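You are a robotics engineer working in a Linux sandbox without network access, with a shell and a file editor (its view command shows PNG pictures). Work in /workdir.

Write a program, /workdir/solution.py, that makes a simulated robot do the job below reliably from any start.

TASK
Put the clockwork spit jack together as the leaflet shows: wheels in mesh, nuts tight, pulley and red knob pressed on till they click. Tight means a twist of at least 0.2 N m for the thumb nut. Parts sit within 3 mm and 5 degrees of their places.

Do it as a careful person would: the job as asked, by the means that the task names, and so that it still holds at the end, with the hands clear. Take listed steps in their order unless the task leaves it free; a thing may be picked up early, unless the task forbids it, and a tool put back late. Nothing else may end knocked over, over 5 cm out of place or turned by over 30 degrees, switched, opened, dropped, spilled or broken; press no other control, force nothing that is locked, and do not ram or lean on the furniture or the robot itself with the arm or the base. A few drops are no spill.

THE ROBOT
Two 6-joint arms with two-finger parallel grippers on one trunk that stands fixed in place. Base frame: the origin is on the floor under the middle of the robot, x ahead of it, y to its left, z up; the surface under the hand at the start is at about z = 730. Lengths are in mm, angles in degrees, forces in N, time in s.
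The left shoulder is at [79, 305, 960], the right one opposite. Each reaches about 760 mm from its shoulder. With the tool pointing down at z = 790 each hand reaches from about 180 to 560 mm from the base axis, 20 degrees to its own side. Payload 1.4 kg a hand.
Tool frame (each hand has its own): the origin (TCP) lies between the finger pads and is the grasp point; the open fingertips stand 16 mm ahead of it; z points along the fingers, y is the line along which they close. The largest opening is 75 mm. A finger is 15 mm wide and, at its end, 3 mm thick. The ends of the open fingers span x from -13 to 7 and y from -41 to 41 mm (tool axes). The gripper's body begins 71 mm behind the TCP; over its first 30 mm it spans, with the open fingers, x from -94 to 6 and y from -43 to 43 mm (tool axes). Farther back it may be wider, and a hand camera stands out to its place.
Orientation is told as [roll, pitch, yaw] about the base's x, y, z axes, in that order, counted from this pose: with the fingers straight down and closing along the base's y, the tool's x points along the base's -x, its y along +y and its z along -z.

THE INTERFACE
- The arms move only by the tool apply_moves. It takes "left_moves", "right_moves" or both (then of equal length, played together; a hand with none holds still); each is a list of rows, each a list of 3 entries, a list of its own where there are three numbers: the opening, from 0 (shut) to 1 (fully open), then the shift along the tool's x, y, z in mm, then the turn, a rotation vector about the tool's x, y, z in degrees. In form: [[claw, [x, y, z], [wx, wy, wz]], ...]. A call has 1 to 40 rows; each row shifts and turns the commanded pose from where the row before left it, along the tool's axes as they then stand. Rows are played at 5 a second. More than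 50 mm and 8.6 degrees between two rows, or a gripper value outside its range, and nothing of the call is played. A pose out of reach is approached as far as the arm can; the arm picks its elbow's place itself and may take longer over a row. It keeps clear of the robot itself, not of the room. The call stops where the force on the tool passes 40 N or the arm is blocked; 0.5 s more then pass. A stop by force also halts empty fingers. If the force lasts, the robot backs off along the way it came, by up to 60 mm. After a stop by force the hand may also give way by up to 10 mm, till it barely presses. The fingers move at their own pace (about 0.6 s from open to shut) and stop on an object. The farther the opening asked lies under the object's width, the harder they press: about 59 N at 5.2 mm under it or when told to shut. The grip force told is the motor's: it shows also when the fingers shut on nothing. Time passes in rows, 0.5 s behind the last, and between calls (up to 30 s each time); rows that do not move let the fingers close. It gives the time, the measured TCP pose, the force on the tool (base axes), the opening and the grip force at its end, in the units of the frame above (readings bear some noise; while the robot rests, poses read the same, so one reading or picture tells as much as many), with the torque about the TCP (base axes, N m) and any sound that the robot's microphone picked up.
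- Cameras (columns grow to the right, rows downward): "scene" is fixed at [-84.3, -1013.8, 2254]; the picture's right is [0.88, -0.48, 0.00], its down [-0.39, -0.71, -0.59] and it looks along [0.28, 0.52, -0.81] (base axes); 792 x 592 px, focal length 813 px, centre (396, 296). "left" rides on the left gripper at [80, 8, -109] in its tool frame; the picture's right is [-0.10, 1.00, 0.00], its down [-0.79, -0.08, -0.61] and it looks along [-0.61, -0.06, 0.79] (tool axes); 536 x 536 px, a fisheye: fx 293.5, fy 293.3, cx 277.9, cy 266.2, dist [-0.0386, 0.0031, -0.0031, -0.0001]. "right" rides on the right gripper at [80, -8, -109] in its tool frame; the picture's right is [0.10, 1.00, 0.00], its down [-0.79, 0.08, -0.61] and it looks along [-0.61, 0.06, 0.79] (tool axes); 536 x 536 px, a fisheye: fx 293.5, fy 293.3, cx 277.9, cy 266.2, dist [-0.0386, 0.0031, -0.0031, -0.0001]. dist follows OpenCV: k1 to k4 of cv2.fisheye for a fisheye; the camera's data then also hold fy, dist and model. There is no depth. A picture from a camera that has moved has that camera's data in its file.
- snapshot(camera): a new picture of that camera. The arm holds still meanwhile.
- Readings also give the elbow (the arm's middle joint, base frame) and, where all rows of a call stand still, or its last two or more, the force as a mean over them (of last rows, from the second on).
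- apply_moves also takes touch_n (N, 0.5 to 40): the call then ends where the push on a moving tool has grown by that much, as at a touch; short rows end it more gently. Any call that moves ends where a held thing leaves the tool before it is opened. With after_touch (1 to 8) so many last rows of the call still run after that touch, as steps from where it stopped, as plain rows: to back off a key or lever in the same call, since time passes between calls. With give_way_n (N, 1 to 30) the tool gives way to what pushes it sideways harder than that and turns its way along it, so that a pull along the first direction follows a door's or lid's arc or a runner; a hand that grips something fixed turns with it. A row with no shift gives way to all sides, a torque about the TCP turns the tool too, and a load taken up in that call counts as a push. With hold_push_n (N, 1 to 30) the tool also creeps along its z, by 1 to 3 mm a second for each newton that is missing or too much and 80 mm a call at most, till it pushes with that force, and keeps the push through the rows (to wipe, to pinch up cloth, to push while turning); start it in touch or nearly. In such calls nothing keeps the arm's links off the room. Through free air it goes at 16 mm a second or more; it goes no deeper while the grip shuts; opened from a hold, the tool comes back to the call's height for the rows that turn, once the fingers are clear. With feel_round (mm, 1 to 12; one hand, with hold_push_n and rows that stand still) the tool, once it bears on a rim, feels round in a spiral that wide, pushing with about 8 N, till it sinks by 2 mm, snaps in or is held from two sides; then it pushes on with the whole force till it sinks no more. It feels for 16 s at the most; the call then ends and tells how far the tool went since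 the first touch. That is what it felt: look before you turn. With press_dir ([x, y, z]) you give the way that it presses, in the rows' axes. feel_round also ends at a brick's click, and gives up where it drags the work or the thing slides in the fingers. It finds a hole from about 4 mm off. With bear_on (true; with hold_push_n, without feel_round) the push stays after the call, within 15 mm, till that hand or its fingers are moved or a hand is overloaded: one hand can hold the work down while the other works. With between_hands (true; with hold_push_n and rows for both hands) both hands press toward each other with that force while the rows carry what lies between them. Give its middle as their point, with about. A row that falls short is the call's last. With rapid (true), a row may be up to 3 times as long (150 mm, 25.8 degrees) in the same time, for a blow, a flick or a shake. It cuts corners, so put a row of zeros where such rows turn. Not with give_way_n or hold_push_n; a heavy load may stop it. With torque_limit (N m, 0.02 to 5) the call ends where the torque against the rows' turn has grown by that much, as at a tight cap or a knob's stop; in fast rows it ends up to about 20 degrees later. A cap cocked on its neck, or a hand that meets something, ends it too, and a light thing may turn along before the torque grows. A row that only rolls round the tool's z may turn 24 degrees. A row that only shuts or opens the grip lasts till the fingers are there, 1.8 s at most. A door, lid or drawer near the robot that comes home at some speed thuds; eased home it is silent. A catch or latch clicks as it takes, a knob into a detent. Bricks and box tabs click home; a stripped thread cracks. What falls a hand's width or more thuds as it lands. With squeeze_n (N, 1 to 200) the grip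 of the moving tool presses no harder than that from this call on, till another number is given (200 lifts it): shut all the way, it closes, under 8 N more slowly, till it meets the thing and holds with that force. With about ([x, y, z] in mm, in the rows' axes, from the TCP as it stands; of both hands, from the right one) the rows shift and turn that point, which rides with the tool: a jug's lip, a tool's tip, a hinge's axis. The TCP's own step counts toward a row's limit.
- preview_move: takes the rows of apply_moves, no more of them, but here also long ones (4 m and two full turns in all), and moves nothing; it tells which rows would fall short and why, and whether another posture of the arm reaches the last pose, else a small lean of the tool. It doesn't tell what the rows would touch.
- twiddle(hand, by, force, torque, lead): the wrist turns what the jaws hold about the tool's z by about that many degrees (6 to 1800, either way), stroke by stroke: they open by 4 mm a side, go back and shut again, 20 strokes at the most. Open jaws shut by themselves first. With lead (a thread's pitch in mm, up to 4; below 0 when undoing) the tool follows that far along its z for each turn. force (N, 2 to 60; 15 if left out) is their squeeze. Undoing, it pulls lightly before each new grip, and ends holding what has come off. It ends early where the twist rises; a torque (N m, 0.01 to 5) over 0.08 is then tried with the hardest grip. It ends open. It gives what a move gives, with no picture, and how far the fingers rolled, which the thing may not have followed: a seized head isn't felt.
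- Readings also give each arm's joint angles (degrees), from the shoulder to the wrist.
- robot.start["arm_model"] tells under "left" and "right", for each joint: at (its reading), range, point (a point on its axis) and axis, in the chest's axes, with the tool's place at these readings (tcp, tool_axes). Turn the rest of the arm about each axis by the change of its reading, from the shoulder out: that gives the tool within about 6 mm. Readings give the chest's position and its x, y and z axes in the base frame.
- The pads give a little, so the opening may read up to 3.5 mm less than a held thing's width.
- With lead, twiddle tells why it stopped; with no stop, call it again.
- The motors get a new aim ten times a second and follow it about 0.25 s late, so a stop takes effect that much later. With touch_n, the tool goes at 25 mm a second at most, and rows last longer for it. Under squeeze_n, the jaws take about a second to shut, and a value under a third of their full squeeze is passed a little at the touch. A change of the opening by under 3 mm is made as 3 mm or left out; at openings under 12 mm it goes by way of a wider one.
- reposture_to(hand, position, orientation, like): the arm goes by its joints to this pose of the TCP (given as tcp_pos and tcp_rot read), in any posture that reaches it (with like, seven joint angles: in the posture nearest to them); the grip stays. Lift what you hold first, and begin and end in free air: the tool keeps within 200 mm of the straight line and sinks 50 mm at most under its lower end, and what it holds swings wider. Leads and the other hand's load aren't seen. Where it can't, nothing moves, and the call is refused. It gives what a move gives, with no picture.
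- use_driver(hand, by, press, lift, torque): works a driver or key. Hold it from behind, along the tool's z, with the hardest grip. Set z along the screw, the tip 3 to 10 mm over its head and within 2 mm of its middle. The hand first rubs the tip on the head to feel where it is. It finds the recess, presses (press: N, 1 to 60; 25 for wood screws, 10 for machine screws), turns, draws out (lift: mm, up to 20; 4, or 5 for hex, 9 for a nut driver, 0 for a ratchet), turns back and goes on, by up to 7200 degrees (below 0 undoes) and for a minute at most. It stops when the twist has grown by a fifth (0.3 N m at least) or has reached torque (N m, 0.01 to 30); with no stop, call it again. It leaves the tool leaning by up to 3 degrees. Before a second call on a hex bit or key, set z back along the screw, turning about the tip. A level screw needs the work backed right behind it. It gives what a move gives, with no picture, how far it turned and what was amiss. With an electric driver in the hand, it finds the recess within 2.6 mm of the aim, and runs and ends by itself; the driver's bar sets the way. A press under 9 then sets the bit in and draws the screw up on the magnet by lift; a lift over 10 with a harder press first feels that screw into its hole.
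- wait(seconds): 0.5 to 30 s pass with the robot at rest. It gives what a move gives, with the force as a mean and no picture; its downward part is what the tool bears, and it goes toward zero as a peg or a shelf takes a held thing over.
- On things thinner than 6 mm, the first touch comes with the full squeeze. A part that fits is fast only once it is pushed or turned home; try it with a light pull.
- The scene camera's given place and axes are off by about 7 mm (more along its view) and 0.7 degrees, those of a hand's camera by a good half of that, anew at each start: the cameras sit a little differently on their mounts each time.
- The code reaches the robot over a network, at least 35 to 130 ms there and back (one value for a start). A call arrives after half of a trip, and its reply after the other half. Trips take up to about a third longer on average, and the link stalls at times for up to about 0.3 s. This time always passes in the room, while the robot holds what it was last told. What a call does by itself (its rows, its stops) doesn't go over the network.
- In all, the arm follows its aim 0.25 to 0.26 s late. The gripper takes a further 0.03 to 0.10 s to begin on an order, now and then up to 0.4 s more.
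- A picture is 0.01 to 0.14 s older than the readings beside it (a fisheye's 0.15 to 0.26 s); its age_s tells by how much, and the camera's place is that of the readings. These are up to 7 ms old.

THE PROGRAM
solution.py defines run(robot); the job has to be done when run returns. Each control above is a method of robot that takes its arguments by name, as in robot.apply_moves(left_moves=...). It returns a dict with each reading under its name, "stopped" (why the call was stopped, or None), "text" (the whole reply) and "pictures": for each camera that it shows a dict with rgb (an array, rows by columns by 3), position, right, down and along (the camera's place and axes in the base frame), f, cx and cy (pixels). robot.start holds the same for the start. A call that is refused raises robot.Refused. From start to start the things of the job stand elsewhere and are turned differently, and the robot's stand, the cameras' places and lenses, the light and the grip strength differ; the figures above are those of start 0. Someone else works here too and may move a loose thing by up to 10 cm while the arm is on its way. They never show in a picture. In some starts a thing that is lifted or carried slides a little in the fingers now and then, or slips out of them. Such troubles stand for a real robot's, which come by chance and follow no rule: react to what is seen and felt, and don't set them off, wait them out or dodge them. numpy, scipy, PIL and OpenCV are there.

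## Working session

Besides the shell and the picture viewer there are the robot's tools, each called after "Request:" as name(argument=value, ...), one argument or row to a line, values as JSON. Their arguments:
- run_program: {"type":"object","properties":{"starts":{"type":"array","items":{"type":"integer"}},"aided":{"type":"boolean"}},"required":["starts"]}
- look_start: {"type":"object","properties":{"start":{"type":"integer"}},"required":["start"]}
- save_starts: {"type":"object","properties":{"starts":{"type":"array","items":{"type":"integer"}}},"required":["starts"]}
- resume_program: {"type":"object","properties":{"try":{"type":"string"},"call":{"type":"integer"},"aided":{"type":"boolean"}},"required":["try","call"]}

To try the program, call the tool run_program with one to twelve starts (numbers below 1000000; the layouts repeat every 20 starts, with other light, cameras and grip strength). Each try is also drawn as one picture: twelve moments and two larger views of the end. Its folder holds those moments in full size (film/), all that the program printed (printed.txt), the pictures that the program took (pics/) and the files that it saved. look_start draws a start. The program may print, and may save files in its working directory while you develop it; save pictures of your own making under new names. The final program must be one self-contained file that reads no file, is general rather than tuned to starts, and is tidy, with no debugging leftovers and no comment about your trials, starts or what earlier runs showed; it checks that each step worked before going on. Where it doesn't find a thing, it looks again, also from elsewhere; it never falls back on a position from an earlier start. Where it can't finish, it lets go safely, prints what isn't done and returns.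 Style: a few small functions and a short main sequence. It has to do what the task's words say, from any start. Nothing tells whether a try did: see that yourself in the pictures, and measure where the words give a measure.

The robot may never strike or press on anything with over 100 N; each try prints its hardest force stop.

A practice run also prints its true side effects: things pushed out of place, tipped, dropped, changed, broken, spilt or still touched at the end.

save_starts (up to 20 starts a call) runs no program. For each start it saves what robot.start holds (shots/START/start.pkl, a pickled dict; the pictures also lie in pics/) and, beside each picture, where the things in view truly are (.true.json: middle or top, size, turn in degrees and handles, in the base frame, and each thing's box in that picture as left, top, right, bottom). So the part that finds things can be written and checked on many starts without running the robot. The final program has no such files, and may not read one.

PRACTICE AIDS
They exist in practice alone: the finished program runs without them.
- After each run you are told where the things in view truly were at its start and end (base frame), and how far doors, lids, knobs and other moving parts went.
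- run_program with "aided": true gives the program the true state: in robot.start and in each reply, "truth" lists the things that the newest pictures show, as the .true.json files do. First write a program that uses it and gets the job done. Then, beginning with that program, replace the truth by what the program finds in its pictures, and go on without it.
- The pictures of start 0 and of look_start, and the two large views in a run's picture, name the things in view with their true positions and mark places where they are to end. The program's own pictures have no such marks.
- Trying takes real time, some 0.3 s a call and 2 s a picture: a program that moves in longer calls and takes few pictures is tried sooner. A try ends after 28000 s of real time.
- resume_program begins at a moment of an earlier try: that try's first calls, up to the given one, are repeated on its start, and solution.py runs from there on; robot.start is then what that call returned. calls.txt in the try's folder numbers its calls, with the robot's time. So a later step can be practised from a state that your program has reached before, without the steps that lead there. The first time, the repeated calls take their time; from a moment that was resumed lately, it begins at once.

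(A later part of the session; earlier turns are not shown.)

```bash
cd /workdir; cat src/57* src/60*
```

```text
# ---------------------------------------------------------------- telling the parts apart

# For each stuff, the mean of its tints against the mat's, and their spread.
TINTS = np.array([[(0.01, 0.66, -0.94, 1.8), (0.04, 0.17, 0.42, 0.7)], [(0.03, 0.04, -0.56, 2.1), (0.03, 0.10, 0.35, 0.6)],
                  [(0.05, 0.06, -1.70, 2.0), (0.08, 0.14, 0.37, 0.7)], [(-0.04, -0.19, -1.5, 1.3), (0.03, 0.06, 0.45, 0.7)],
                  [(0.48, 0.47, -1.28, 2.1), (0.10, 0.15, 0.30, 0.6)], [(0.11, 0.46, -0.99, 2.2), (0.04, 0.14, 0.42, 0.7)],
                  [(0.10, 0.44, -0.49, 1.4), (0.03, 0.06, 0.29, 0.6)], [(0.85, 0.06, -1.11, 2.4), (0.22, 0.09, 0.39, 0.6)],
                  [(0.00, 0.01, -0.10, 0.8), (0.02, 0.04, 0.25, 0.35)], [(0.11, 0.32, -0.42, 0.85), (0.04, 0.05, 0.24, 0.35)]], np.float32)
HALF, SHIFT = 50, 8    # the maps' half width in cells, and how many cells a match may shift
FACE_AREA = 8.0        # square millimetres of face that count like one millimetre of edge


def white_of(views, mat):
    """The mat's tints in the pictures of one camera."""
    points = carry(mat.T, [[x, y, 0] for x in range(-110, 111, 20) for y in range(-430, 431, 20)])
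    tints = np.concatenate([sample(view.tints(), view.project(points)[None])[0][view.sees(points)] for view in views])
    return np.median(tints, 0) * np.float32([1, 1, 1, 0])


@lru_cache(40)
def stuffs_in(view):
    """For every other pixel, how much speaks for each stuff, from -1 to 1; last, how likely it isn't mat or table."""
    tints = (view.tints() - view.arm.white)[::2, ::2]
    odds = np.dstack([1 / np.prod((1 + ((tints - mean) / spread) ** 2 / 5) ** 3 * spread, 2) for mean, spread in TINTS])
    odds /= odds.sum(2, keepdims=True)
    parts = odds[..., :MAT].sum(2)
    odds[..., STEEL] += 0.06 * odds[..., [WOOD, BEECH, BRONZE]].sum(2)    # it may mirror the table
    clues = np.dstack([np.clip(np.log(odds[..., :MAT] + 1e-6) / 2.5 + 1, -1, 1), parts])
    return (100 * clues).astype(np.int8)


def pick_out(image, pixels):
    column, row = np.clip(pixels.round().astype(int), 0, len(image) - 1).transpose(-1, *range(pixels.ndim - 1))
    return image[row, column]


def clutter(views, grid, bodies):
    """How surely something besides the bodies stands on each point of a level grid."""
    points = grid[:, :, None] + np.outer([-6, 6, 20, 34, 44], UP)
    pixels, votes, voters = np.indices((268, 268)).T.reshape(-1, 2) * 2.0, 0, 0
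    for view in views:
        free = view.sees(view.eye + 900 * view.rays(pixels), bodies[1:]).reshape(268, 268).astype(np.uint8)
        column, row = (view.trace(*bodies[0], spacing=1.5)[1] / 2).round().astype(int).T
        free[row, column] = 0
        at = view.project(points) / 2
        weight = pick_out(cv2.erode(free, np.ones((5, 5))), at) * np.clip((400 - np.linalg.norm(points - view.eye, axis=-1)) / 100, 0, 1)
        votes, voters = votes + weight * pick_out(stuffs_in(view)[..., -1], at) / 100, voters + weight
    share = cv2.GaussianBlur(votes, (0, 0), 1.2) / (cv2.GaussianBlur(voters, (0, 0), 1.2) + 0.5)
    return cv2.GaussianBlur(np.maximum(share.max(2), 1.3 * share.mean(2)), (0, 0), 1)


def directions(step):
    """Unit vectors all round, about so many degrees apart."""
    tilts = np.linspace(0, 180, 2 * round(90 / step) + 1)
    return np.array([turn(UP, azimuth) @ turn([0, 1, 0], tilt)[:, 2] for tilt in tilts
                     for azimuth in np.linspace(0, 360, int(360 / step * np.sin(np.radians(tilt))) + 1, endpoint=False)])


SIGHTS = directions(14)


@cache
def attitudes(kind):
    """The axes that a part may have, closely enough for a first match."""
    period = 30 if kind is ratchet else 360 // len(kind.spins)
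    standing = [turn(UP, yaw) for yaw in range(0, period, 5 if period > 10 else 10)]
    ways = [way for way in directions(8 if kind.shape.radius > 22 else 12)[1:] if kind.weight < 3 and (kind.flip is None or way[2] > -0.1)]
    return np.array(standing + [swing(UP, way) @ turn(UP, yaw) for way in ways for yaw in range(0, period, 20 if period > 30 else 10)], np.float32)


@cache
def looks(kind):
    """From each of the SIGHTS: points on the part's edges and their directions, points on its faces and their stuffs, and what each counts."""
    shape, found = kind.shape, []
    for way in SIGHTS:
        eye, step = shape.middle + 300 * way, shape.radius / 12
        points, along = shape.outline(np.eye(4), eye, step)
        shown = shape.cast(np.eye(4), eye, unit(points - eye))[0] > np.linalg.norm(points - eye, axis=1) - 0.8
        rays = unit(shape.middle + (np.indices((25, 25, 1)).T.reshape(-1, 3) - [12, 12, 0]) @ swing(UP, way).T * step - eye)
        depth, stuff = shape.cast(np.eye(4), eye, rays)
        edge, face = (np.flatnonzero(ok)[np.linspace(0, ok.sum() - 1, count).astype(int)] for ok, count in ((shown, 56), (stuff >= 0, 28)))
        found.append((np.vstack([points[edge], eye + rays[face] * depth[face, None]]), along[edge], stuff[face],
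                      [shown.sum() * step / 56, (stuff >= 0).sum() * step ** 2 / 28 / FACE_AREA]))
    return [np.array(column, np.float32) for column in zip(*found)]


class Evidence:
    """What speaks in a view for edges in eight directions and for each stuff, on a level plane round a centre."""

    def __init__(self, view, centre, blockers, cell=1.6):
        self.eye, self.centre, self.cell = view.eye.astype(np.float32), centre, cell
        picture, grid = top_view(view, centre[:2] - (HALF + 0.25) * cell, centre[:2] + (HALF - 0.5) * cell, centre[2], cell / 2)
        slopes, grid, angles = slopes_of(picture), grid[::2, ::2] + [cell / 4, cell / 4, 0], np.arange(8) * np.pi / 4
        across = np.maximum(2 * slopes @ np.float32([np.cos(angles), -np.sin(angles)]) - np.linalg.norm(slopes, axis=2, keepdims=True), 0)
        edges = cv2.resize(cv2.GaussianBlur(across / (across + 3.5 ** 2), (0, 0), 0.9), grid.shape[:2], interpolation=cv2.INTER_AREA)
        edges = 2 * (edges - 0.7 * cv2.GaussianBlur(edges, (0, 0), 2.5)) - 0.2
        maps, depth = np.dstack([60 * edges, 0.6 * pick_out(stuffs_in(view), view.project(grid) / 2)[..., :MAT]]), 1.2
        if any(shape.cast(T, centre, -UP[None])[0][0] < np.inf for shape, T in blockers):    # on top of them, what they don't explain counts
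            maps, depth = np.where(self.explained(view, grid, blockers), np.minimum(maps, 0), maps), 0.97
        maps *= view.sees((view.eye + depth * (grid - view.eye)).reshape(-1, 3), blockers).reshape(*grid.shape[:2], 1)
        self.windows = sliding_window_view(maps.transpose(2, 0, 1).astype(np.int8, order="C"), (2 * SHIFT + 1,) * 2, (1, 2))

    def explained(self, view, grid, bodies):
        """Which edges and stuffs the bodies themselves put on the maps."""
        depths, stuffs = np.array([shape.cast(T, view.eye, unit(grid - view.eye).reshape(-1, 3)) for shape, T in bodies]).transpose(1, 0, 2)
        stuff = np.take_along_axis(stuffs, depths.argmin(0)[None], 0).reshape(*grid.shape[:2], 1)
        known = np.dstack([np.zeros((*grid.shape[:2], 8)), stuff == np.arange(MAT)])
        for shape, T in bodies:
            points, along = shape.outline(T, view.eye, self.cell / 2)
            cells, ways = (column[view.sees(points, bodies)] for column in self.place(points, along))
            known[cells[:, :1] + SHIFT, cells[:, 1:] + SHIFT, (ways[:, None] + [-1, 0, 1]) % 8] = 1
        return cv2.dilate(known, np.ones((3, 3))) > 0

    def place(self, points, along):
        """The windows in which points show, and the ways in which edges run that go along these directions at the first of them."""
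        rays = points - self.eye
        slant = rays[..., :2] / (rays[..., 2:] + 1e-6)
        cells = (self.eye[:2] + slant * (self.centre[2] - self.eye[2]) - self.centre[:2]) / self.cell + (HALF - SHIFT + 0.5)
        along = along[..., :2] - slant[..., :along.shape[-2], :] * along[..., 2:]
        return np.clip(cells, 0, 2 * (HALF - SHIFT) - 1).astype(int), (np.round(np.arctan2(along[..., 1], along[..., 0]) * 8 / np.pi) % 8).astype(int)

    def support(self, kind, poses):
        """For each pose and each level shift of it, how many millimetres of edge, or their worth in faces, bear it out."""
        poses = poses.astype(np.float32)
        sights = (np.einsum("nji,nj->ni", poses[:, :3, :3], self.eye - poses[:, :3, 3]) - kind.shape.middle) @ SIGHTS.T
        points, along, stuff, worth = (column[sights.argmax(1)] for column in looks(kind))
        cells, ways = self.place(carry_all(poses, points), along @ poses[:, :3, :3].transpose(0, 2, 1))
        parts = np.split(self.windows[np.c_[ways, 8 + stuff.astype(int)], cells[..., 0], cells[..., 1]], [ways.shape[1]], 1)
        return sum(part.sum(1, dtype=np.int16) * (worth[:, k, None, None] / 60) for k, part in enumerate(parts))


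def cell_for(kind):
    return max(1.6, kind.shape.radius / 32)


def matches(kind, R, floors, clues):
    """The best few poses of a part that has one of the axes R and rests on one of the floors, with their support by the clues."""
    poses = np.tile(np.eye(4, dtype=np.float32), (len(floors), len(R), 1, 1))
    poses[..., :3, :3], poses[..., :2, 3] = R, clues[0].centre[:2] - (R @ kind.shape.middle)[:, :2]
    poses[..., 2, 3] = np.subtract.outer(floors, (R[:, 2] @ kind.shape.corners.T).min(1))
    poses, scores = poses.reshape(-1, 4, 4), 0
    for k, clue in enumerate(clues):
        scores = scores + np.concatenate([clue.support(kind, part) for part in np.array_split(poses, len(poses) // 300 + 1)])
        best = np.argsort(-scores.max((1, 2)))[:max(30, len(poses) // (4 if k else 1))]
        poses, scores = poses[best], scores[best]
    shifts = np.transpose(np.unravel_index(scores.reshape(len(poses), -1).argmax(1), scores.shape[1:])) - SHIFT
    poses[:, :2, 3] += shifts * clues[0].cell
    return poses.astype(float), scores.max((1, 2)) / len(clues)


def recognise(kind, R, centre, floors, views, blockers):
    """How much speaks for a part near the centre, and its likeliest pose; R are the axes to begin from."""
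    clues, guesses, best = [Evidence(view, centre, blockers, cell_for(kind)) for view in views], [], (0.0, None)
    for T in matches(kind, R, floors, clues)[0][:150]:
        if all((np.array(kind.apart(T, other)) > (3, 20)).any() or upright(T, 1) != upright(other, 1) for other in guesses):
            guesses.append(T)
    for guess in guesses[:5] + [T for T in guesses[5:] if upright(T, 1)][:1]:
        tilt = 0.3 if abs(guess[2, 2]) > 0.9998 else 8 if len(views) > 1 else 2
        T, share, _ = fit(kind.shape, guess, views, np.array([3, 3, 0.7 + tilt / 10, tilt, tilt, 8]), (3, 2, 1.5, 1, 1, 1), blockers)
        borne = np.mean([clue.support(kind, T[None])[0, SHIFT, SHIFT] for clue in clues])
        usual = 1.15 if upright(guess, 1) else 1 if T[2, 2] > -0.3 or kind.flip is not None else 0.9
        best = max(best, (share * borne * usual, kind.nearest(T, guess)), key=lambda b: b[0])
    return best


def best_views(views, point, count=6):
    """The views that show a point nearest and from the most sides."""
    around = point + 22 * np.vstack([np.eye(3), -np.eye(3)])
    merits = {view: view.sees(around).mean() ** 2 / np.linalg.norm(view.eye - point) ** 2 for view in views}
    chosen = []
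    while len(chosen) < count and max(merits.values(), default=0) > 450 ** -2:
        chosen.append(max(merits, key=merits.get))
        merits = {view: merit * min(1, 0.5 + angle_between(view.eye - point, chosen[-1].eye - point) / 60) for view, merit in merits.items() if view not in chosen}
    return chosen
# ---------------------------------------------------------------- what stands where, and ways round it

STRIDE = np.array([0.22, 0.22, 0.2, 0.16, 0.14, 0.13])    # rows for each degree of a joint
SAFE_HEIGHT = 822    # over any loose part
GAPS = np.array([14, 10, 7])    # by how much the fingers may open wider than a part


class Thing:
    def __init__(self, shape, T, kind=None):
        self.shape, self.T, self.kind, self.seat, self.sure = shape, T, kind, None, False
        self.clicked, self.origin = False, None    # origin is where it last lay off the jack

    @property
    def middle(self):
        return carry(self.T, self.shape.middle)

    @property
    def body(self):
        return self.shape, self.T


class Relief:
    """The height of whatever stands on each square millimetre of the table, also as if all things were fatter."""
    FAT, LOW, SIZE = np.array([0, 1, 2, 3, 5, 8, 12, 20], np.float32), np.array([150, -800]), np.array([750, 1600])

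    def __init__(self, things):
        top = np.full(self.SIZE, TABLE_TOP, np.float32)
        for thing in things:
            points = carry(thing.T, thing.shape.skin(1.0 if thing.shape.radius < 200 else 2.0))
            np.maximum.at(top.reshape(-1), self.cells(points), points[:, 2])
        top, self.tops = cv2.morphologyEx(top, cv2.MORPH_CLOSE, np.ones((5, 5))), []
        for grown in range(int(self.FAT[-1]) + 1):
            self.tops += [top.reshape(-1)] * (grown in self.FAT)
            top = cv2.dilate(top, cv2.getStructuringElement(cv2.MORPH_RECT if grown % 5 in (1, 3) else cv2.MORPH_CROSS, (3, 3)))

    def cells(self, points):
        i, j = (np.clip(points[..., k] - (self.LOW[k] - 0.5), 0, self.SIZE[k] - 1).astype(np.int32) for k in (0, 1))
        return i * self.SIZE[1] + j

    def room(self, poses, points):
        """How far the points keep off everything, at each of the poses."""
        rooms = []
        for part in np.array_split(poses.astype(np.float32), len(poses) // 200 + 1):
            placed = carry_all(part, points.astype(np.float32))
            cells = self.cells(placed)
            rooms.append(np.max([np.minimum((placed[..., 2] - top[cells]).min(1), fat) for top, fat in zip(self.tops, self.FAT)], 0))
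        return np.concatenate(rooms)

    def hand_room(self, poses, opening, load=None):
        """The same for a hand with its load, which is a shape and its pose in the tool's axes."""
        tips, rest = hand_points(round(opening))
        if load:
            tips = np.vstack([tips, carry(load[1], load[0].skin(4.0))])
        return np.minimum(self.room(poses, tips), self.room(poses, rest) - 5)

    def opening_at(self, tool, width):
        """How wide to open the fingers round a part so as to leave them most room."""
        return max(np.minimum(width + GAPS, 75), key=lambda opening: self.hand_room(tool[None], opening)[0] + opening / 8)

    def way_in(self, tool, opening):
        """The pose beside a grasp at which the open fingers come down with most room."""
        along = unit(tool[:3, 1] * [1, 1, 0])
        offsets = np.array([a * np.cross(UP, along) + b * along for a, b in product((0, -4, 4), (0, -2, 2))])
        rooms = self.hand_room(np.array([pose(offset + 4 * UP) @ tool for offset in offsets]), opening)
        return pose(offsets[np.argmax(np.minimum(rooms, 5) - np.linalg.norm(offsets, axis=1) / 3)]) @ tool

    def rise(self, shape, T):
        """How far a thing at this pose has to go up to hang clear of everything."""
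        points = carry(T, shape.skin(2.0))
        return max(20, (self.tops[2][self.cells(points)] - points[:, 2]).max() + 8)


@cache
def hand_points(opening):
    """Close-set points on the fingers' ends, and wide-set ones on the rest of the hand."""
    backs = [np.linspace([-26, side * (opening / 2 + 4), -12.6], [-92, side * (opening / 2 + 12), -62], 10) for side in (1, -1)]
    fine, coarse = fingers(opening).skin(3.5), np.vstack([fingers(opening).skin(9.0), WRIST.skin(16.0), *backs])
    return fine[fine[:, 2] > -14], coarse[(coarse[:, 2] < -14) & (coarse[:, 2] > -200)]


def footing(T, point):
    """How far a point lies outside the frame's plate, with the frame at T."""
    return np.linalg.norm(np.maximum(np.abs(carry(inverse(T), point)[:2]) - FRAME.corners.max(0)[:2], 0))


def eased(arm, T, drawn=1):
    """T, or where the arm can't reach it the nearest pose that leans outward and, unless told not to, is drawn in."""
    outward = unit((T[:3, 3] - arm.base) * [1, 1, 0])
    tries = np.array([nudged(T, np.r_[-k * drawn * outward, np.cross(outward, UP) * k / 2]) for k in range(0, 80, 4)])
    return tries[np.argmax(arm.ease(tries) > 1)]


class Bench:
    """The robot's picture of the table."""

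    def __init__(self, robot):
        self.arms = [Arm(robot, "left"), Arm(robot, "right")]
        self.mat, self.frame = Thing(MAT_SHAPE, pose([490, 0, MAT_TOP])), Thing(FRAME, None, frame)
        self.things, self.known = [Thing(UNSEEN, pose())], (None, None)
        self.lost, self.in_vain = {}, 0    # where a part of each kind went missing, and how many searches have failed

    @property
    def seated(self):
        return [thing for thing in self.things if thing.seat]

    @property
    def loose(self):
        return [thing for thing in self.things if not thing.seat and thing is not self.frame]

    @property
    def missing(self):
        """The kinds of which not all parts have been found."""
        needed, found = [seat.kind for seat in SEATS], [thing.kind for thing in self.things]
        return [kind for kind in dict.fromkeys(needed) if found.count(kind) < needed.count(kind)]

    def bodies_near(self, point, without=None, reach=110):
        return [t.body for t in self.things if t is not without and np.linalg.norm(t.middle - point) < reach + t.shape.radius]

    def floors(self, point):
        """The heights of what a part may rest on there."""
        if footing(self.frame.T, point) == 0:
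            relief, around = self.relief(), point + list(product(range(-12, 13, 4), range(-12, 13, 4), [0]))
            tops, counts = np.unique(np.round(relief.tops[0][relief.cells(around)] / 5) * 5, return_counts=True)
            return list(tops[np.argsort(-counts)[:4]])
        outside = (np.abs(carry(inverse(self.mat.T), point)[:2]) - MAT_SHAPE.corners.max(0)[:2]).max()
        return [MAT_TOP] * int(outside < 20) + [TABLE_TOP] * int(outside > -30)

    def jack(self, without=None):
        """The frame and what sits on it, as one shape."""
        return Shape(*[thing.shape.placed(inverse(self.frame.T) @ thing.T) for thing in [self.frame, *self.seated] if thing is not without])

    def move_jack(self, T):
        shift = T @ inverse(self.frame.T)
        for thing in [self.frame, *self.seated]:
            thing.T = shift @ thing.T

    def relief(self, without=None):
        things = [self.mat, Thing(LEAFLET, self.mat.T), Thing(PLATFORM, pose())] + [t for t in self.things if t is not without]
        mark = b"".join(t.T.tobytes() for t in things)
        if self.known[0] != mark:
            self.known = mark, Relief(things)
        return self.known[1]

    def route(self, arm, goal, opening):
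        """A free path of joint angles to the goal: straight if it is near, else over the top."""
        relief, ends = self.relief(), np.array([arm.tool(), goal])
        outline = np.vstack([fingers(75).corners, *([carry(arm.held, arm.thing.shape.corners)] if arm.thing else [])])
        safe, tight = SAFE_HEIGHT * (np.linalg.norm(gap(*ends)[:2]) > 50), relief.hand_room(ends, opening, arm.load) - 1.0
        perch, best = pose(arm.base + [330, 0, 40], leaning(0, 25)), (-np.inf, None)
        stride = STRIDE * (1 + (arm.thing.kind.weight / 12 if arm.thing else 0))
        for between, height in product(([], [perch]), (safe, 840, 870, 900, 930, 970)):
            try:
                over = [eased(arm, raised(T, max(0, height - carry(T, outline)[:, 2].min()))) for T in ends]
                stops = [arm.joints, *arm.line(over[0], start=ends[0])][:1 if over[0][2, 3] < ends[0, 2, 3] + 1 else None]
                stops += [arm.solve(T) for T in between + over[1:]] + (arm.line(goal, start=over[1]) if over[1][2, 3] > goal[2, 3] + 1 else [])
            except Stuck:
                continue
            path = [q for a, b in zip(stops, stops[1:]) for q in np.linspace(a, b, int(np.abs(b - a) @ stride) + 2)[1:]]
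            poses = np.array([arm.tool(q) for a, b in zip(stops[:1] + path, path) for q in ((2 * a + b) / 3, (a + 2 * b) / 3, b)])
            aside = np.linalg.norm((poses[:, None] - ends)[:, :, :2] * [40, 40, 40, 1], axis=(2, 3))
            room = relief.hand_room(poses, opening, arm.load)
            spare = (room - np.minimum((tight + 0.3 * aside).min(1), 14)).min()    # only near its ends may the way be as tight as they are
            if spare >= 0:
                return path
            if room.min() >= min(*tight, 2):
                best = max(best, (spare, path), key=lambda pair: pair[0])
        say('route', tight, round(best[0], 1))
        if best[1] is None:
            raise Stuck("there is no free way for the hand")
        return best[1]

    def travel(self, arm, goal, opening=None):
        arm.bias = 0.3 * arm.bias
        arm.anchor()
        for rise in 0, 30, 60:
            if rise:
                say('TROUBLE travel', gap(arm.tool(), goal))
                arm.relax()
                arm.move(eased(arm, raised(arm.tool(), rise)), 10)
            path = self.route(arm, goal, max(arm.width, opening or 0))
            if arm.thing is self.frame:    # in one call, since a stretched arm that pauses under this load counts as blocked
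                path = path[::-(len(path) // 33 + 1)][::-1]
            arm.follow(path + path[-1:] * 3, None if opening is None else opening / 75, free=True)
            if np.linalg.norm(gap(arm.tool(), goal) * [1, 1, 1, 3, 3, 3]) < 25:
                return
        raise Stuck("the arm doesn't get to its place")

    def park(self, arm):
        """Takes a hand out of the other's way, if it isn't there."""
        side = np.sign(arm.base[1])
        goal = pose([300, side * 470, 930], leaning(side * 20, 10))
        if np.linalg.norm(gap(arm.tool(), goal)) > 30:
            self.travel(arm, goal)

    def go(self, arm, goal, opening=None):
        """Takes a hand to the goal through free air."""
        self.park(self.arms[arm is self.arms[0]])
        self.travel(arm, goal, opening)

    def look_at(self, arm, target, offset, roll=0):
        """A list with a picture of the target, taken as near as can be to the place that lies off it by offset; empty if there is none."""
        inward, poses, costs = unit((arm.base - target) * [1, 1, 0]), [], []
        for pull, rise, twist, aside in product(range(0, 161, 40), (0, 40, 80), range(-120, 121, 30), (5, 20, 35)):
            eye = target + offset + pull * inward + rise * UP
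            R = leaning(heading(-inward) + twist, 0)
            R = swing(R @ turn([0, 1, 0], aside - 36)[:, 2], unit(target - eye)) @ R
            poses.append(pose(eye - R @ arm.lens[:3, 3], R))
            costs.append(pull + 1.5 * rise + abs(aside - 20) + abs(twist - roll) / 3)
        poses, ease = np.array(poses), arm.ease(np.array(poses))
        order = [k for k in np.argsort(costs + 400 / np.maximum(ease, 1)) if ease[k] > 6][:60]
        for T in poses[order][self.relief().hand_room(poses[order], 75) > 11][:5] if order else []:
            with suppress(Stuck):
                self.go(arm, T, opening=75)
                return [arm.look()]
        return []
```

```bash
cd /workdir; cat src/62* src/65*
```

```text
# ---------------------------------------------------------------- finding things

SURE, LIKELY = 30, 14    # merits of a match
DISCS = {nut: 9.5, ratchet: 4.5, pulley: 6.5, knob: 7}    # parts that look much the same turned over about this height
ROUND_FRAME = [((-120, 120, 250), -60), ((-220, 0, 200), 0), ((-100, -60, 260), 60), ((-40, 200, 230), 60), ((-200, 150, 330), -30), ((-60, 40, 240), -90)]


def overlaps(kind, T, bodies):
    """Whether a part at this pose would lie inside one of the bodies."""
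    points = carry(T, kind.shape.skin(4.0))
    return any((shape.distance(carry(inverse(B), points)) < -1).mean() > 0.08 for shape, B in bodies)


def squared(T, views):
    """The ratchet's pose, turned by whole teeth till its square hole lies as the views show it."""
    flat, corners = np.add.outer(np.arange(-8, 8.1, 0.4), 1j * np.arange(-8, 8.1, 0.4)), 0
    for view in views:
        seen = fit(RATCHET, T, [view], np.array([1.5, 1.5, 1, 0.5, 0.5, 1]), (2, 1.5, 1, 0.7))[0]
        face = np.dstack([flat.real, flat.imag, np.full(flat.shape, 9.0 * (carry(inverse(T), view.eye)[2] > 4.5))])
        grey = sample(view.rgb, view.project(carry(seen, face))).mean(2)
        hollow = np.abs(grey - np.median(grey[np.abs(flat) > 5.5])) * (np.abs(flat) < 6)
        hollow = np.minimum(hollow, np.median(hollow[np.abs(flat) < 3]))
        offset = flat - np.average(flat, weights=hollow ** 2 + 1e-9)
        corners -= (hollow * np.exp(4j * np.angle(offset) - (np.abs(offset) - 3.7) ** 2 / 1.6)).sum()
    return T @ pose(R=turn(UP, 30 * round(np.angle(corners, deg=True) / 120)))


def borne_out(kind, T, view):
    """How much the finer edges of a disc speak for its pose, and the shade in its bore if that is open below only."""
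    T = fit(kind.shape, T, [view], np.array([1.5, 1.5, 1.5, 4, 4, 4]), (2, 1.5, 1, 1, 0.7, 0.7))[0]
    found, count = view.pull(kind.shape, T, (), 0.7)[2:]
    rim = np.array([turn(UP, angle)[:, 0] for angle in range(0, 360, 30)]) * kind.shape.radius
    bore, face = np.median(sample(view.rgb, view.project(carry(T, [0.12 * rim, 0.5 * rim]))).mean(2), 1)
    shown = kind in (pulley, knob) and unit(T[:3, 3] - view.eye) @ T[:3, 2] > 0.25
    return found - 0.3 * count + shown * 30 * (min(np.log((face + 5) / (bore + 5)), 0.6) - 0.25)


def turned_over(kind, T, views):
    """By how much the views bear out a disc's pose better if it is turned over."""
    over = [T @ pose([0, 0, 2 * DISCS[kind]], OVER @ turn(UP, yaw)) for yaw in (0, 10, 20)[:3 if kind is ratchet else 1]]
    poses = [fit(kind.shape, guess, views, np.array([2, 2, 2, 6, 6, 6]), (2, 1.5, 1, 1))[0] for guess in [T, *over]]
    merits = [sum(borne_out(kind, guess, view) for view in views) + 3 * guess[2, 2] for guess in poses]
    say('way up', kind.name, round(angle_between(T[:3, 2], UP)), len(views), np.round(merits))
    return max(merits[1:]) - merits[0]


def examine(bench, kind, point, views, floors=()):
    """How much speaks for a part that lies anyhow near a point, on the table or at one of the given heights, and its pose."""
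    views, bodies, R = best_views(views, point), bench.bodies_near(point) + [(LEAFLET, bench.mat.T)], attitudes(kind)
    floors = [*floors, *[MAT_TOP + BLOCKS[2]] * (kind is bridge), *bench.floors(point)]
    merit, T = recognise(kind, R, point, floors, views, bodies) if views else (0, None)
    if merit > LIKELY / 2 and kind in DISCS and turned_over(kind, T, views) > 0:
        merit, T = recognise(kind, R[R[:, :, 2] @ T[:3, 2] < -0.9], carry(T, kind.shape.middle), floors, views, bodies)
    if T is None or overlaps(kind, T, bodies + [(MAT_SHAPE, raised(bench.mat.T, -2))]):
        return 0, None
    T = raised(T, max(0, TABLE_TOP - carry(T, kind.shape.corners)[:, 2].min()))
    return merit, squared(T, views) if kind is ratchet else kind.nearest(T, pose()) if kind is pillar else T


def confirm(bench, thing, views):
    """How much speaks for a thing lying about as it did, and its pose now."""
    R = np.array([turn(UP, angle) @ thing.T[:3, :3] for angle in (0, -5, 5, -10, 10)])
    merit, T = recognise(thing.kind, R, thing.middle, [carry(thing.T, thing.shape.corners)[:, 2].min()], views, bench.bodies_near(thing.middle, thing))
    return (0, None) if T is None else (merit, thing.kind.nearest(T, thing.T))


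def best_guess(bench, kind, centre, clues):
    """The rough merit of a part's best match near a centre, its kind and its middle."""
    poses, scores = matches(kind, attitudes(kind), bench.floors(centre), clues)
    return 0.55 * scores[0], kind, carry(poses[0], kind.shape.middle)


def guesses_from(bench, views, clear):
    """For each heap in the views that is so clear, a guess of each missing kind."""
    grid = carry(bench.mat.T, np.stack(np.meshgrid(np.arange(-330, 125, 3), np.arange(-550, 551, 3), [0], indexing="ij"), -1)[:, :, 0])
    heaps, found = clutter(views, grid, [bench.mat.body] + [thing.body for thing in bench.things]), []
    peaks = (heaps == cv2.dilate(heaps, np.ones((7, 7)))) & (heaps > clear)
    for centre in grid[1:-1, 1:-1][peaks[1:-1, 1:-1]] + 13 * UP:
        bodies = bench.bodies_near(centre)
        if all(shape.distance(carry(inverse(T), centre - np.outer([0, 6, 20], UP))).min() > 9 for shape, T in bodies):
            clues = [Evidence(view, centre, bodies) for view in best_views(views, centre)]
            found += [best_guess(bench, kind, centre, clues) for kind in bench.missing if clues]
    return found


def guesses_on_jack(bench, views, kind):
    """Guesses of a part that may have fallen on the jack."""
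    for centre in carry(bench.frame.T, list(product(range(-96, 97, 24), range(-48, 49, 24), [0]))):
        centre[2] = max(bench.floors(centre)) + 8
        if clues := [Evidence(view, centre, bench.bodies_near(centre)) for view in best_views(views, centre, 4)]:
            yield best_guess(bench, kind, centre, clues)


def take_stock(bench, views, guesses, least):
    """Adds those of the missing parts that the views show near the guesses, the surest first."""
    queue = [(*guess, None, None) for guess in guesses]
    while queue := sorted((entry for entry in queue if entry[0] > least and entry[1] in bench.missing), key=lambda entry: entry[0]):
        merit, kind, point, T, neighbours = queue.pop()
        bodies = bench.bodies_near(point, reach=45)
        if neighbours == len(bodies):
            bench.things.append(Thing(kind.shape, T, kind))
            bench.things[-1].sure = upright(T, 2) and merit > SURE
            say('found', kind.name, round(merit), point, round(angle_between(T[:3, 2], UP)))
        elif all(shape.distance(carry(inverse(B), point[None]))[0] > 2 for shape, B in bodies):
            merit, T = examine(bench, kind, point, views)
            if T is not None:
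                point = carry(T, kind.shape.middle)
                queue.append((merit, kind, point, T, len(bench.bodies_near(point, reach=45))))


def review(bench, views):
    """Forgets the loose parts that the views show to be gone."""
    for thing in bench.loose:
        near = [view for view in best_views(views, thing.middle, 4) if np.linalg.norm(view.eye - thing.middle) < 320]
        if len(near) > 1 and sum(view.sees(thing.middle[None], bench.bodies_near(thing.middle, thing))[0] for view in near) > 1:
            merit = confirm(bench, thing, near)[0]
            say('review', thing.kind.name, round(merit))
            if merit < LIKELY:
                bench.things.remove(thing)


def survey(bench, depths):
    """Pictures of the whole length of the mat, at these distances beyond its middle."""
    views = []
    for arm in bench.arms[::-1]:
        side = np.sign(arm.base[1])
        for row, y in enumerate((70, 250, 430)):
            for column, x in enumerate(depths[::(-1) ** row]):
                for aside in (-100, 100)[::(-1) ** column]:
                    views += bench.look_at(arm, carry(bench.mat.T, [x, side * y, 0]), np.array([-60 if aside * x > 0 else 20, side * aside, 215]))
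    return views


def look_round(bench, point, height):
    """Pictures of a point from four sides."""
    arm = min(bench.arms, key=lambda arm: np.linalg.norm(arm.base - point))
    outward = heading(point - arm.base)
    offsets = [turn(UP, outward + angle) @ [0.55 * height, 0, height] for angle in (30, 120, 210, 300)]
    return [steadied(view, bench.mat) for offset in offsets for view in bench.look_at(arm, point, offset)]


def inspect(bench, thing):
    """Looks closely at a part whose pose is in doubt."""
    views, low = look_round(bench, thing.middle, 160), carry(thing.T, thing.shape.corners)[:, 2].min()
    floors = [low] * int(low > MAT_TOP + 5)
    bench.things.remove(thing)
    merit, T = examine(bench, thing.kind, thing.middle, views, floors)
    if merit > LIKELY:
        merit, T = max((merit, T), examine(bench, thing.kind, carry(T, thing.shape.middle), views, floors), key=lambda found: found[0])
    say('inspect', thing.kind.name, round(merit), T is not None and (thing.kind.apart(T, thing.T), round(angle_between(T[:3, 2], UP))))
    snap(views[0], thing.middle, thing.shape.radius + 25, [(thing.shape, thing.T if T is None else T)], f'inspect {merit:.0f}')
    if merit < LIKELY / 2 or merit < LIKELY and thing.kind.apart(T, thing.T)[0] > 2:
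        bench.lost[thing.kind] = thing.middle
        raise Stuck(f"the {thing.kind.name} isn't where it was")
    thing.T, thing.sure = T, True
    bench.things.append(thing)


def find_jack(bench):
    """Looks for the frame, with all that sits on it, round the place where it last was."""
    kind, middle = Kind("jack", bench.jack(), frame.weight, [], [0]), bench.frame.middle
    views, tried = look_round(bench, middle, 260), []
    for x, y in product(range(-110, 111, 55), repeat=2):
        clues = [Evidence(view, middle + [x, y, 0], (), cell_for(kind)) for view in views]
        poses, scores = matches(kind, attitudes(kind), (MAT_TOP, TABLE_TOP), clues)
        tried.append((scores[0], poses[0]))
    fits = [fit(kind.shape, T, views, np.array([6, 6, 6, 3, 3, 4]), (6, 4, 3, 2, 1.5, 1, 1)) for _, T in sorted(tried, key=lambda pair: -pair[0])[:5]]
    T, share, _ = max(fits, key=lambda found: found[1])
    say('find jack', [round(f[1], 2) for f in fits], gap(T, bench.frame.T))
    snap(views[0], carry(T, FRAME.middle), 140, [(kind.shape, T)], f'refound {share:.2f}')
    if share < 0.3:
        raise Stuck("the frame is nowhere to be seen")
    bench.move_jack(level(T, min(MAT_TOP, TABLE_TOP, key=lambda floor: abs(floor - T[2, 3]))) if upright(T, 2) else T)
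    bench.frame.sure = True


def search(bench, kind):
    """Looks for a part: round the place where it was lost, all over the table, each time from other places, and on the jack."""
    views, count = [], len([thing for thing in bench.things if thing.kind is kind])
    depths = np.array([-230, -100, 60]) + 35 * ((bench.in_vain + 1) % 3 - 1)
    stages = [(lambda: look_round(bench, np.r_[bench.lost.pop(kind)[:2], MAT_TOP], 215), 0.5, SURE),
              (lambda: [steadied(view, bench.mat) for view in survey(bench, depths)], 0.58, SURE),
              (lambda: look_round(bench, bench.frame.middle, 190), None, SURE), (list, 0.4, LIKELY)]
    for look, clear, least in stages[kind not in bench.lost:]:
        views += look()
        review(bench, views)
        take_stock(bench, views, guesses_from(bench, views, clear) if clear else guesses_on_jack(bench, views, kind), least)
        if len([thing for thing in bench.things if thing.kind is kind]) > count:
            return
    bench.in_vain += 1
    raise Stuck(f"a {kind.name} is nowhere to be seen")


def find_missing(bench, kinds):
    """Searches for the parts of these kinds whose places aren't known, so that nothing is put down on them."""
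    for kind in kinds:
        if kind in bench.missing:
            with suppress(Stuck):
                search(bench, kind)


def recalibrate(bench, views, sightings):
    calibrate(bench.arms, sightings)
    for view in views:
        view.arm.own(view, view.q, view.width)


def first_sight(bench):
    """Finds each camera's place on its mount, and about where the frame stands."""
    best = (None, 0.0)
    for x, y in (540, 60), (560, 220), (640, 0):
        for arm in bench.arms:
            side = np.sign(arm.base[1])
            for view in bench.look_at(arm, np.array([x, side * y, MAT_TOP]), np.array([-170, side * 120, 290])):
                arm.grip(15)
                find_mount(arm, [view, arm.look()])
                best = max(best, find_frame(arm.own(view, view.q, view.width)), key=lambda found: found[1])
        if best[1] > 0.4:
            return best[0][:3, 3]
    raise Stuck("the frame is nowhere to be seen")


def get_bearings(bench):
    """Calibrates the arms and their cameras on the frame and the mat, and takes stock of the parts."""
    target, views = first_sight(bench) + 20 * UP, []
    for arm, (offset, roll) in product(bench.arms, ROUND_FRAME):
        side = np.sign(arm.base[1])
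        views += bench.look_at(arm, target, np.multiply(offset, [1, side, 1]), roll * side)
    found = [(view, T, information) for view in views for T, share, information in [find_frame(view)] if share > 0.4]
    found = [(view, T, information) for view, T, information in found if sum(T[:3, 0] @ other[:3, 0] for _, other, _ in found) > 0]
    if len(found) < 4:
        raise Stuck("the frame doesn't show clearly")
    bench.frame.T = level(found[0][1], MAT_TOP)
    recalibrate(bench, views, [Sighting(view, bench.frame, inverse(view.T) @ T, information) for view, T, information in found])
    recalibrate(bench, views, sightings_of(bench.frame, views))
    bench.mat.T = find_mat(views, bench.frame.T[:3, 3])[0]
    views += survey(bench, (-100, 60))
    for _ in range(2):
        near = [view for view in views if np.linalg.norm(view.eye - bench.frame.middle) < 400]
        recalibrate(bench, views, sightings_of(bench.frame, near) + sightings_of(bench.mat, views, [bench.frame.body]))
    for arm in bench.arms:
        arm.white = white_of([view for view in views if view.arm is arm][-6:], bench.mat)
    bench.things, bench.frame.sure, views = [bench.frame], True, [steadied(view, bench.mat) for view in views]
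    take_stock(bench, views, [(np.inf, bridge, carry(bench.mat.T, BLOCKS))], SURE)
    take_stock(bench, views, guesses_from(bench, views, 0.58), LIKELY)
    find_missing(bench, bench.missing)
# ---------------------------------------------------------------- choosing grasps

Stop = namedtuple("Stop", "poses extra rise final")    # poses to put a part in next, and what each costs from there on
TO_WRIST = unit(np.array([-44.0, 0, -215]))    # a push along this line doesn't bend the wrist
REGRASP = 4.0    # what one more move costs
FREE = 55        # the least radius of a free spot
SITE = np.array([310, 0])    # where both hands work with ease
LEDGES = [(ARBOR[0] - 20, 0, PLATE + 23.5), (15, 0, DECK), (-88, 13, DECK)]    # on the barrel and on the bridge


def hardship(arm, relief, grasps, poses, rise, pushed=False, least=-1.0):
    """How awkward each of the grasps is with the part at each of the poses."""
    tools = poses[None] @ np.array([grasp.T for grasp in grasps])[:, None]
    cost = np.full(tools.shape[:2], np.inf)
    for width in {grasp.width for grasp in grasps}:
        ok = np.array([grasp.width == width for grasp in grasps])[:, None] & (tools[..., 2, 2] < -0.3) & (np.abs(tools[..., 2, 1]) < 0.55)
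        ok[ok] = carry_all(tools[ok], WRIST.corners[::2])[..., 2].min(1) > TABLE_TOP + 6
        ease = np.minimum(arm.ease(tools[ok]), arm.ease(pose([0, 0, rise]) @ tools[ok]) + 2)
        ok[ok] = ease > 4
        ease, tool = ease[ease > 4], tools[ok]
        room = relief.hand_room(tool, width + GAPS[0])
        room[room < 1] = np.maximum(room[room < 1], np.minimum(relief.hand_room(tool[room < 1], width + GAPS[-1]), 2) / 2 - 0.5)
        aslant = (25 if pushed else 1) * (1 - (tool[:, 2, :3] @ TO_WRIST) ** 2)
        cost[ok] = np.where(room >= least, (12 / ease) ** 2 + 2 / np.maximum(room, 1) + 3 * np.maximum(1 - room, 0) + aslant + 8 * tool[:, 2, 1] ** 2, np.inf)
    return cost + sum(REGRASP * (np.linalg.norm((tools - T) * [1, 1, 1, 0.02], axis=(2, 3)) < 0.7) for T in arm.shunned)


def taking(bench, relief, kind, poses):
    """For each arm and grasp: what it costs to take a part at the best of some poses that are all the same, and that pose."""
    cost = np.concatenate([hardship(arm, relief, kind.grasps, poses, 25) for arm in bench.arms])
    return cost.min(1) + np.tile([grasp.flaw for grasp in kind.grasps], 2), poses[cost.argmin(1)]


def leaving(bench, relief, kind, stop):
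    """For each arm and grasp, what it costs to put a part at a stop."""
    return np.concatenate([hardship(arm, relief, kind.grasps, stop.poses, stop.rise, stop.final) + stop.extra for arm in bench.arms]).min(1)


def resting(shape, spot, R):
    """The pose in which a thing with these axes touches down with its middle over the spot."""
    middle = R @ shape.middle
    return pose([spot[0] - middle[0], spot[1] - middle[1], spot[2] - (shape.corners @ R[2]).min()], R)


def rests(bench, thing, spots, lying, risk=0.0):
    """Stops on the spots: upright or nearly; if lying, also as the part lies now, and a disc on its edge."""
    kind, yaws, relief = thing.kind, [turn(UP, yaw) for yaw in range(0, 360, 30)], bench.relief(without=thing)
    axes = yaws[:max(1, 12 // len(kind.spins))]
    if lying:
        axes = axes + [yaw @ thing.T[:3, :3] for yaw in yaws if not upright(thing.T, 40)]
        axes = axes + [yaw @ ON_EDGE for yaw in yaws if kind.lean and thing.T[2, 2] < -0.5]
    for spot, R in product(spots, axes):
        tilts = [tilt for tilt in (0, -15, 15, -30, 30) if abs(tilt) <= kind.lean]
        spins = [spin for spin in kind.spins[:, :3, :3] if R[2, 2] > 0.7 or abs((R @ spin)[2, 1]) < 0.3 or len(kind.spins) < 5]
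        poses = [resting(kind.shape, spot, R @ spin @ turn([0, 1, 0], tilt)) for tilt in tilts for spin in spins]
        if kind.shape.radius < FREE or relief.room(raised(poses[0], 8.5)[None], kind.shape.skin(5.0))[0] >= 8:
            yield Stop(np.array(poses), np.repeat(risk + (spot[2] < MAT_TOP - 1) + np.abs(tilts) / 10, len(spins)), 25, False)


def free_spots(bench, thing):
    """Level places with room round them, handy for either arm: on the mat, where parts show best, and on the table."""
    top, half = bench.relief(without=thing).tops[0].reshape(Relief.SIZE)[::3, ::3], max(FREE, round(0.65 * thing.shape.radius))
    places = np.dstack([np.stack(np.indices(top.shape), -1) * 3.0 + Relief.LOW, top])
    on_table = (np.abs(carry(inverse(bench.mat.T), places)[..., :2]) < TABLE_HALF - half - 20).all(-1)
    window = cv2.getStructuringElement(cv2.MORPH_ELLIPSE, (2 * (half // 3) + 1,) * 2)
    free = on_table & (cv2.dilate(top, window) - cv2.erode(top, window) < 1) & (np.linalg.norm(places[..., :2] - SITE, axis=2) > 230)
    floors = [places[free & (np.abs(top - height) < 1)] for height in (MAT_TOP, TABLE_TOP)]
    return [floor[np.linalg.norm((floor[:, :2] - [330, y]) * [1, 0.6], axis=1).argmin()] for floor in floors if len(floor) for y in (280, -280)]


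def ledges(bench, thing):
    """Free places on the jack, where a slim part can be stood up with the hand far aslant."""
    relief, foot = bench.relief(thing), thing.shape.corners[thing.shape.corners[:, 2] < 16]
    spots = carry(bench.frame.T, LEDGES)
    return [spot for spot in spots if relief.room(pose(spot + UP)[None], foot)[0] > 0 > relief.room(pose(spot - UP)[None], np.zeros((1, 3)))[0]]


def plan(bench, thing, goal):
    """The arm and grasp that begin the easiest way to bring a part to the goal, and the stops on such ways."""
    kind, stops = thing.kind, [goal]
    first, starts = taking(bench, bench.relief(), kind, thing.T @ kind.twins)
    relief = bench.relief(without=thing)
    onward = leaving(bench, relief, kind, goal)
    if (first + onward).min() > 2.2 * REGRASP and kind is not frame:
        stages = [*rests(bench, thing, free_spots(bench, thing), True), *rests(bench, thing, ledges(bench, thing), False, REGRASP)]
        puts, takes = [leaving(bench, relief, kind, stop) for stop in stages], [taking(bench, relief, kind, stop.poses[stop.extra == stop.extra.min()])[0] for stop in stages]
        for _ in range(3):
            further = [REGRASP + (take + onward).min() for take in takes]
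            onward = np.min([onward] + [put + cost for put, cost in zip(puts, further)], 0)
        stops += [stop._replace(extra=stop.extra + cost) for stop, cost in zip(stages, further)]
    best = np.argmin(first + onward)
    say('plan', kind.name, round(angle_between(thing.T[:3, 2], UP)), 'cost', first[best].round(1), onward[best].round(1), len(stops))
    if not np.isfinite(first[best] + onward[best]):
        thing.sure = False
        raise Stuck(f"no grasp brings the {kind.name} to its place")
    thing.T = starts[best]
    return bench.arms[best // len(kind.grasps)], kind.grasps[best % len(kind.grasps)], stops


def next_stop(bench, arm, stops):
    """The best of the stops for a part as it lies in the hand, and its pose there."""
    grasp, relief = Grasp(inverse(arm.held), round(arm.width + 1), 0), bench.relief()
    costs = [hardship(arm, relief, [grasp], stop.poses, stop.rise, stop.final, -3)[0] + stop.extra for stop in stops]
    stop, cost = min(zip(stops, costs), key=lambda pair: pair[1].min())
    say('next', stop.final, cost.min().round(1), round(angle_between(stop.poses[cost.argmin()][:3, 2], UP)))
    if not np.isfinite(cost.min()):
        raise Stuck(f"the {arm.thing.kind.name} can't be put down as it is held")
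    arm.wish = stop.poses[cost.argmin()] @ grasp.T
    return stop, stop.poses[cost.argmin()]
```

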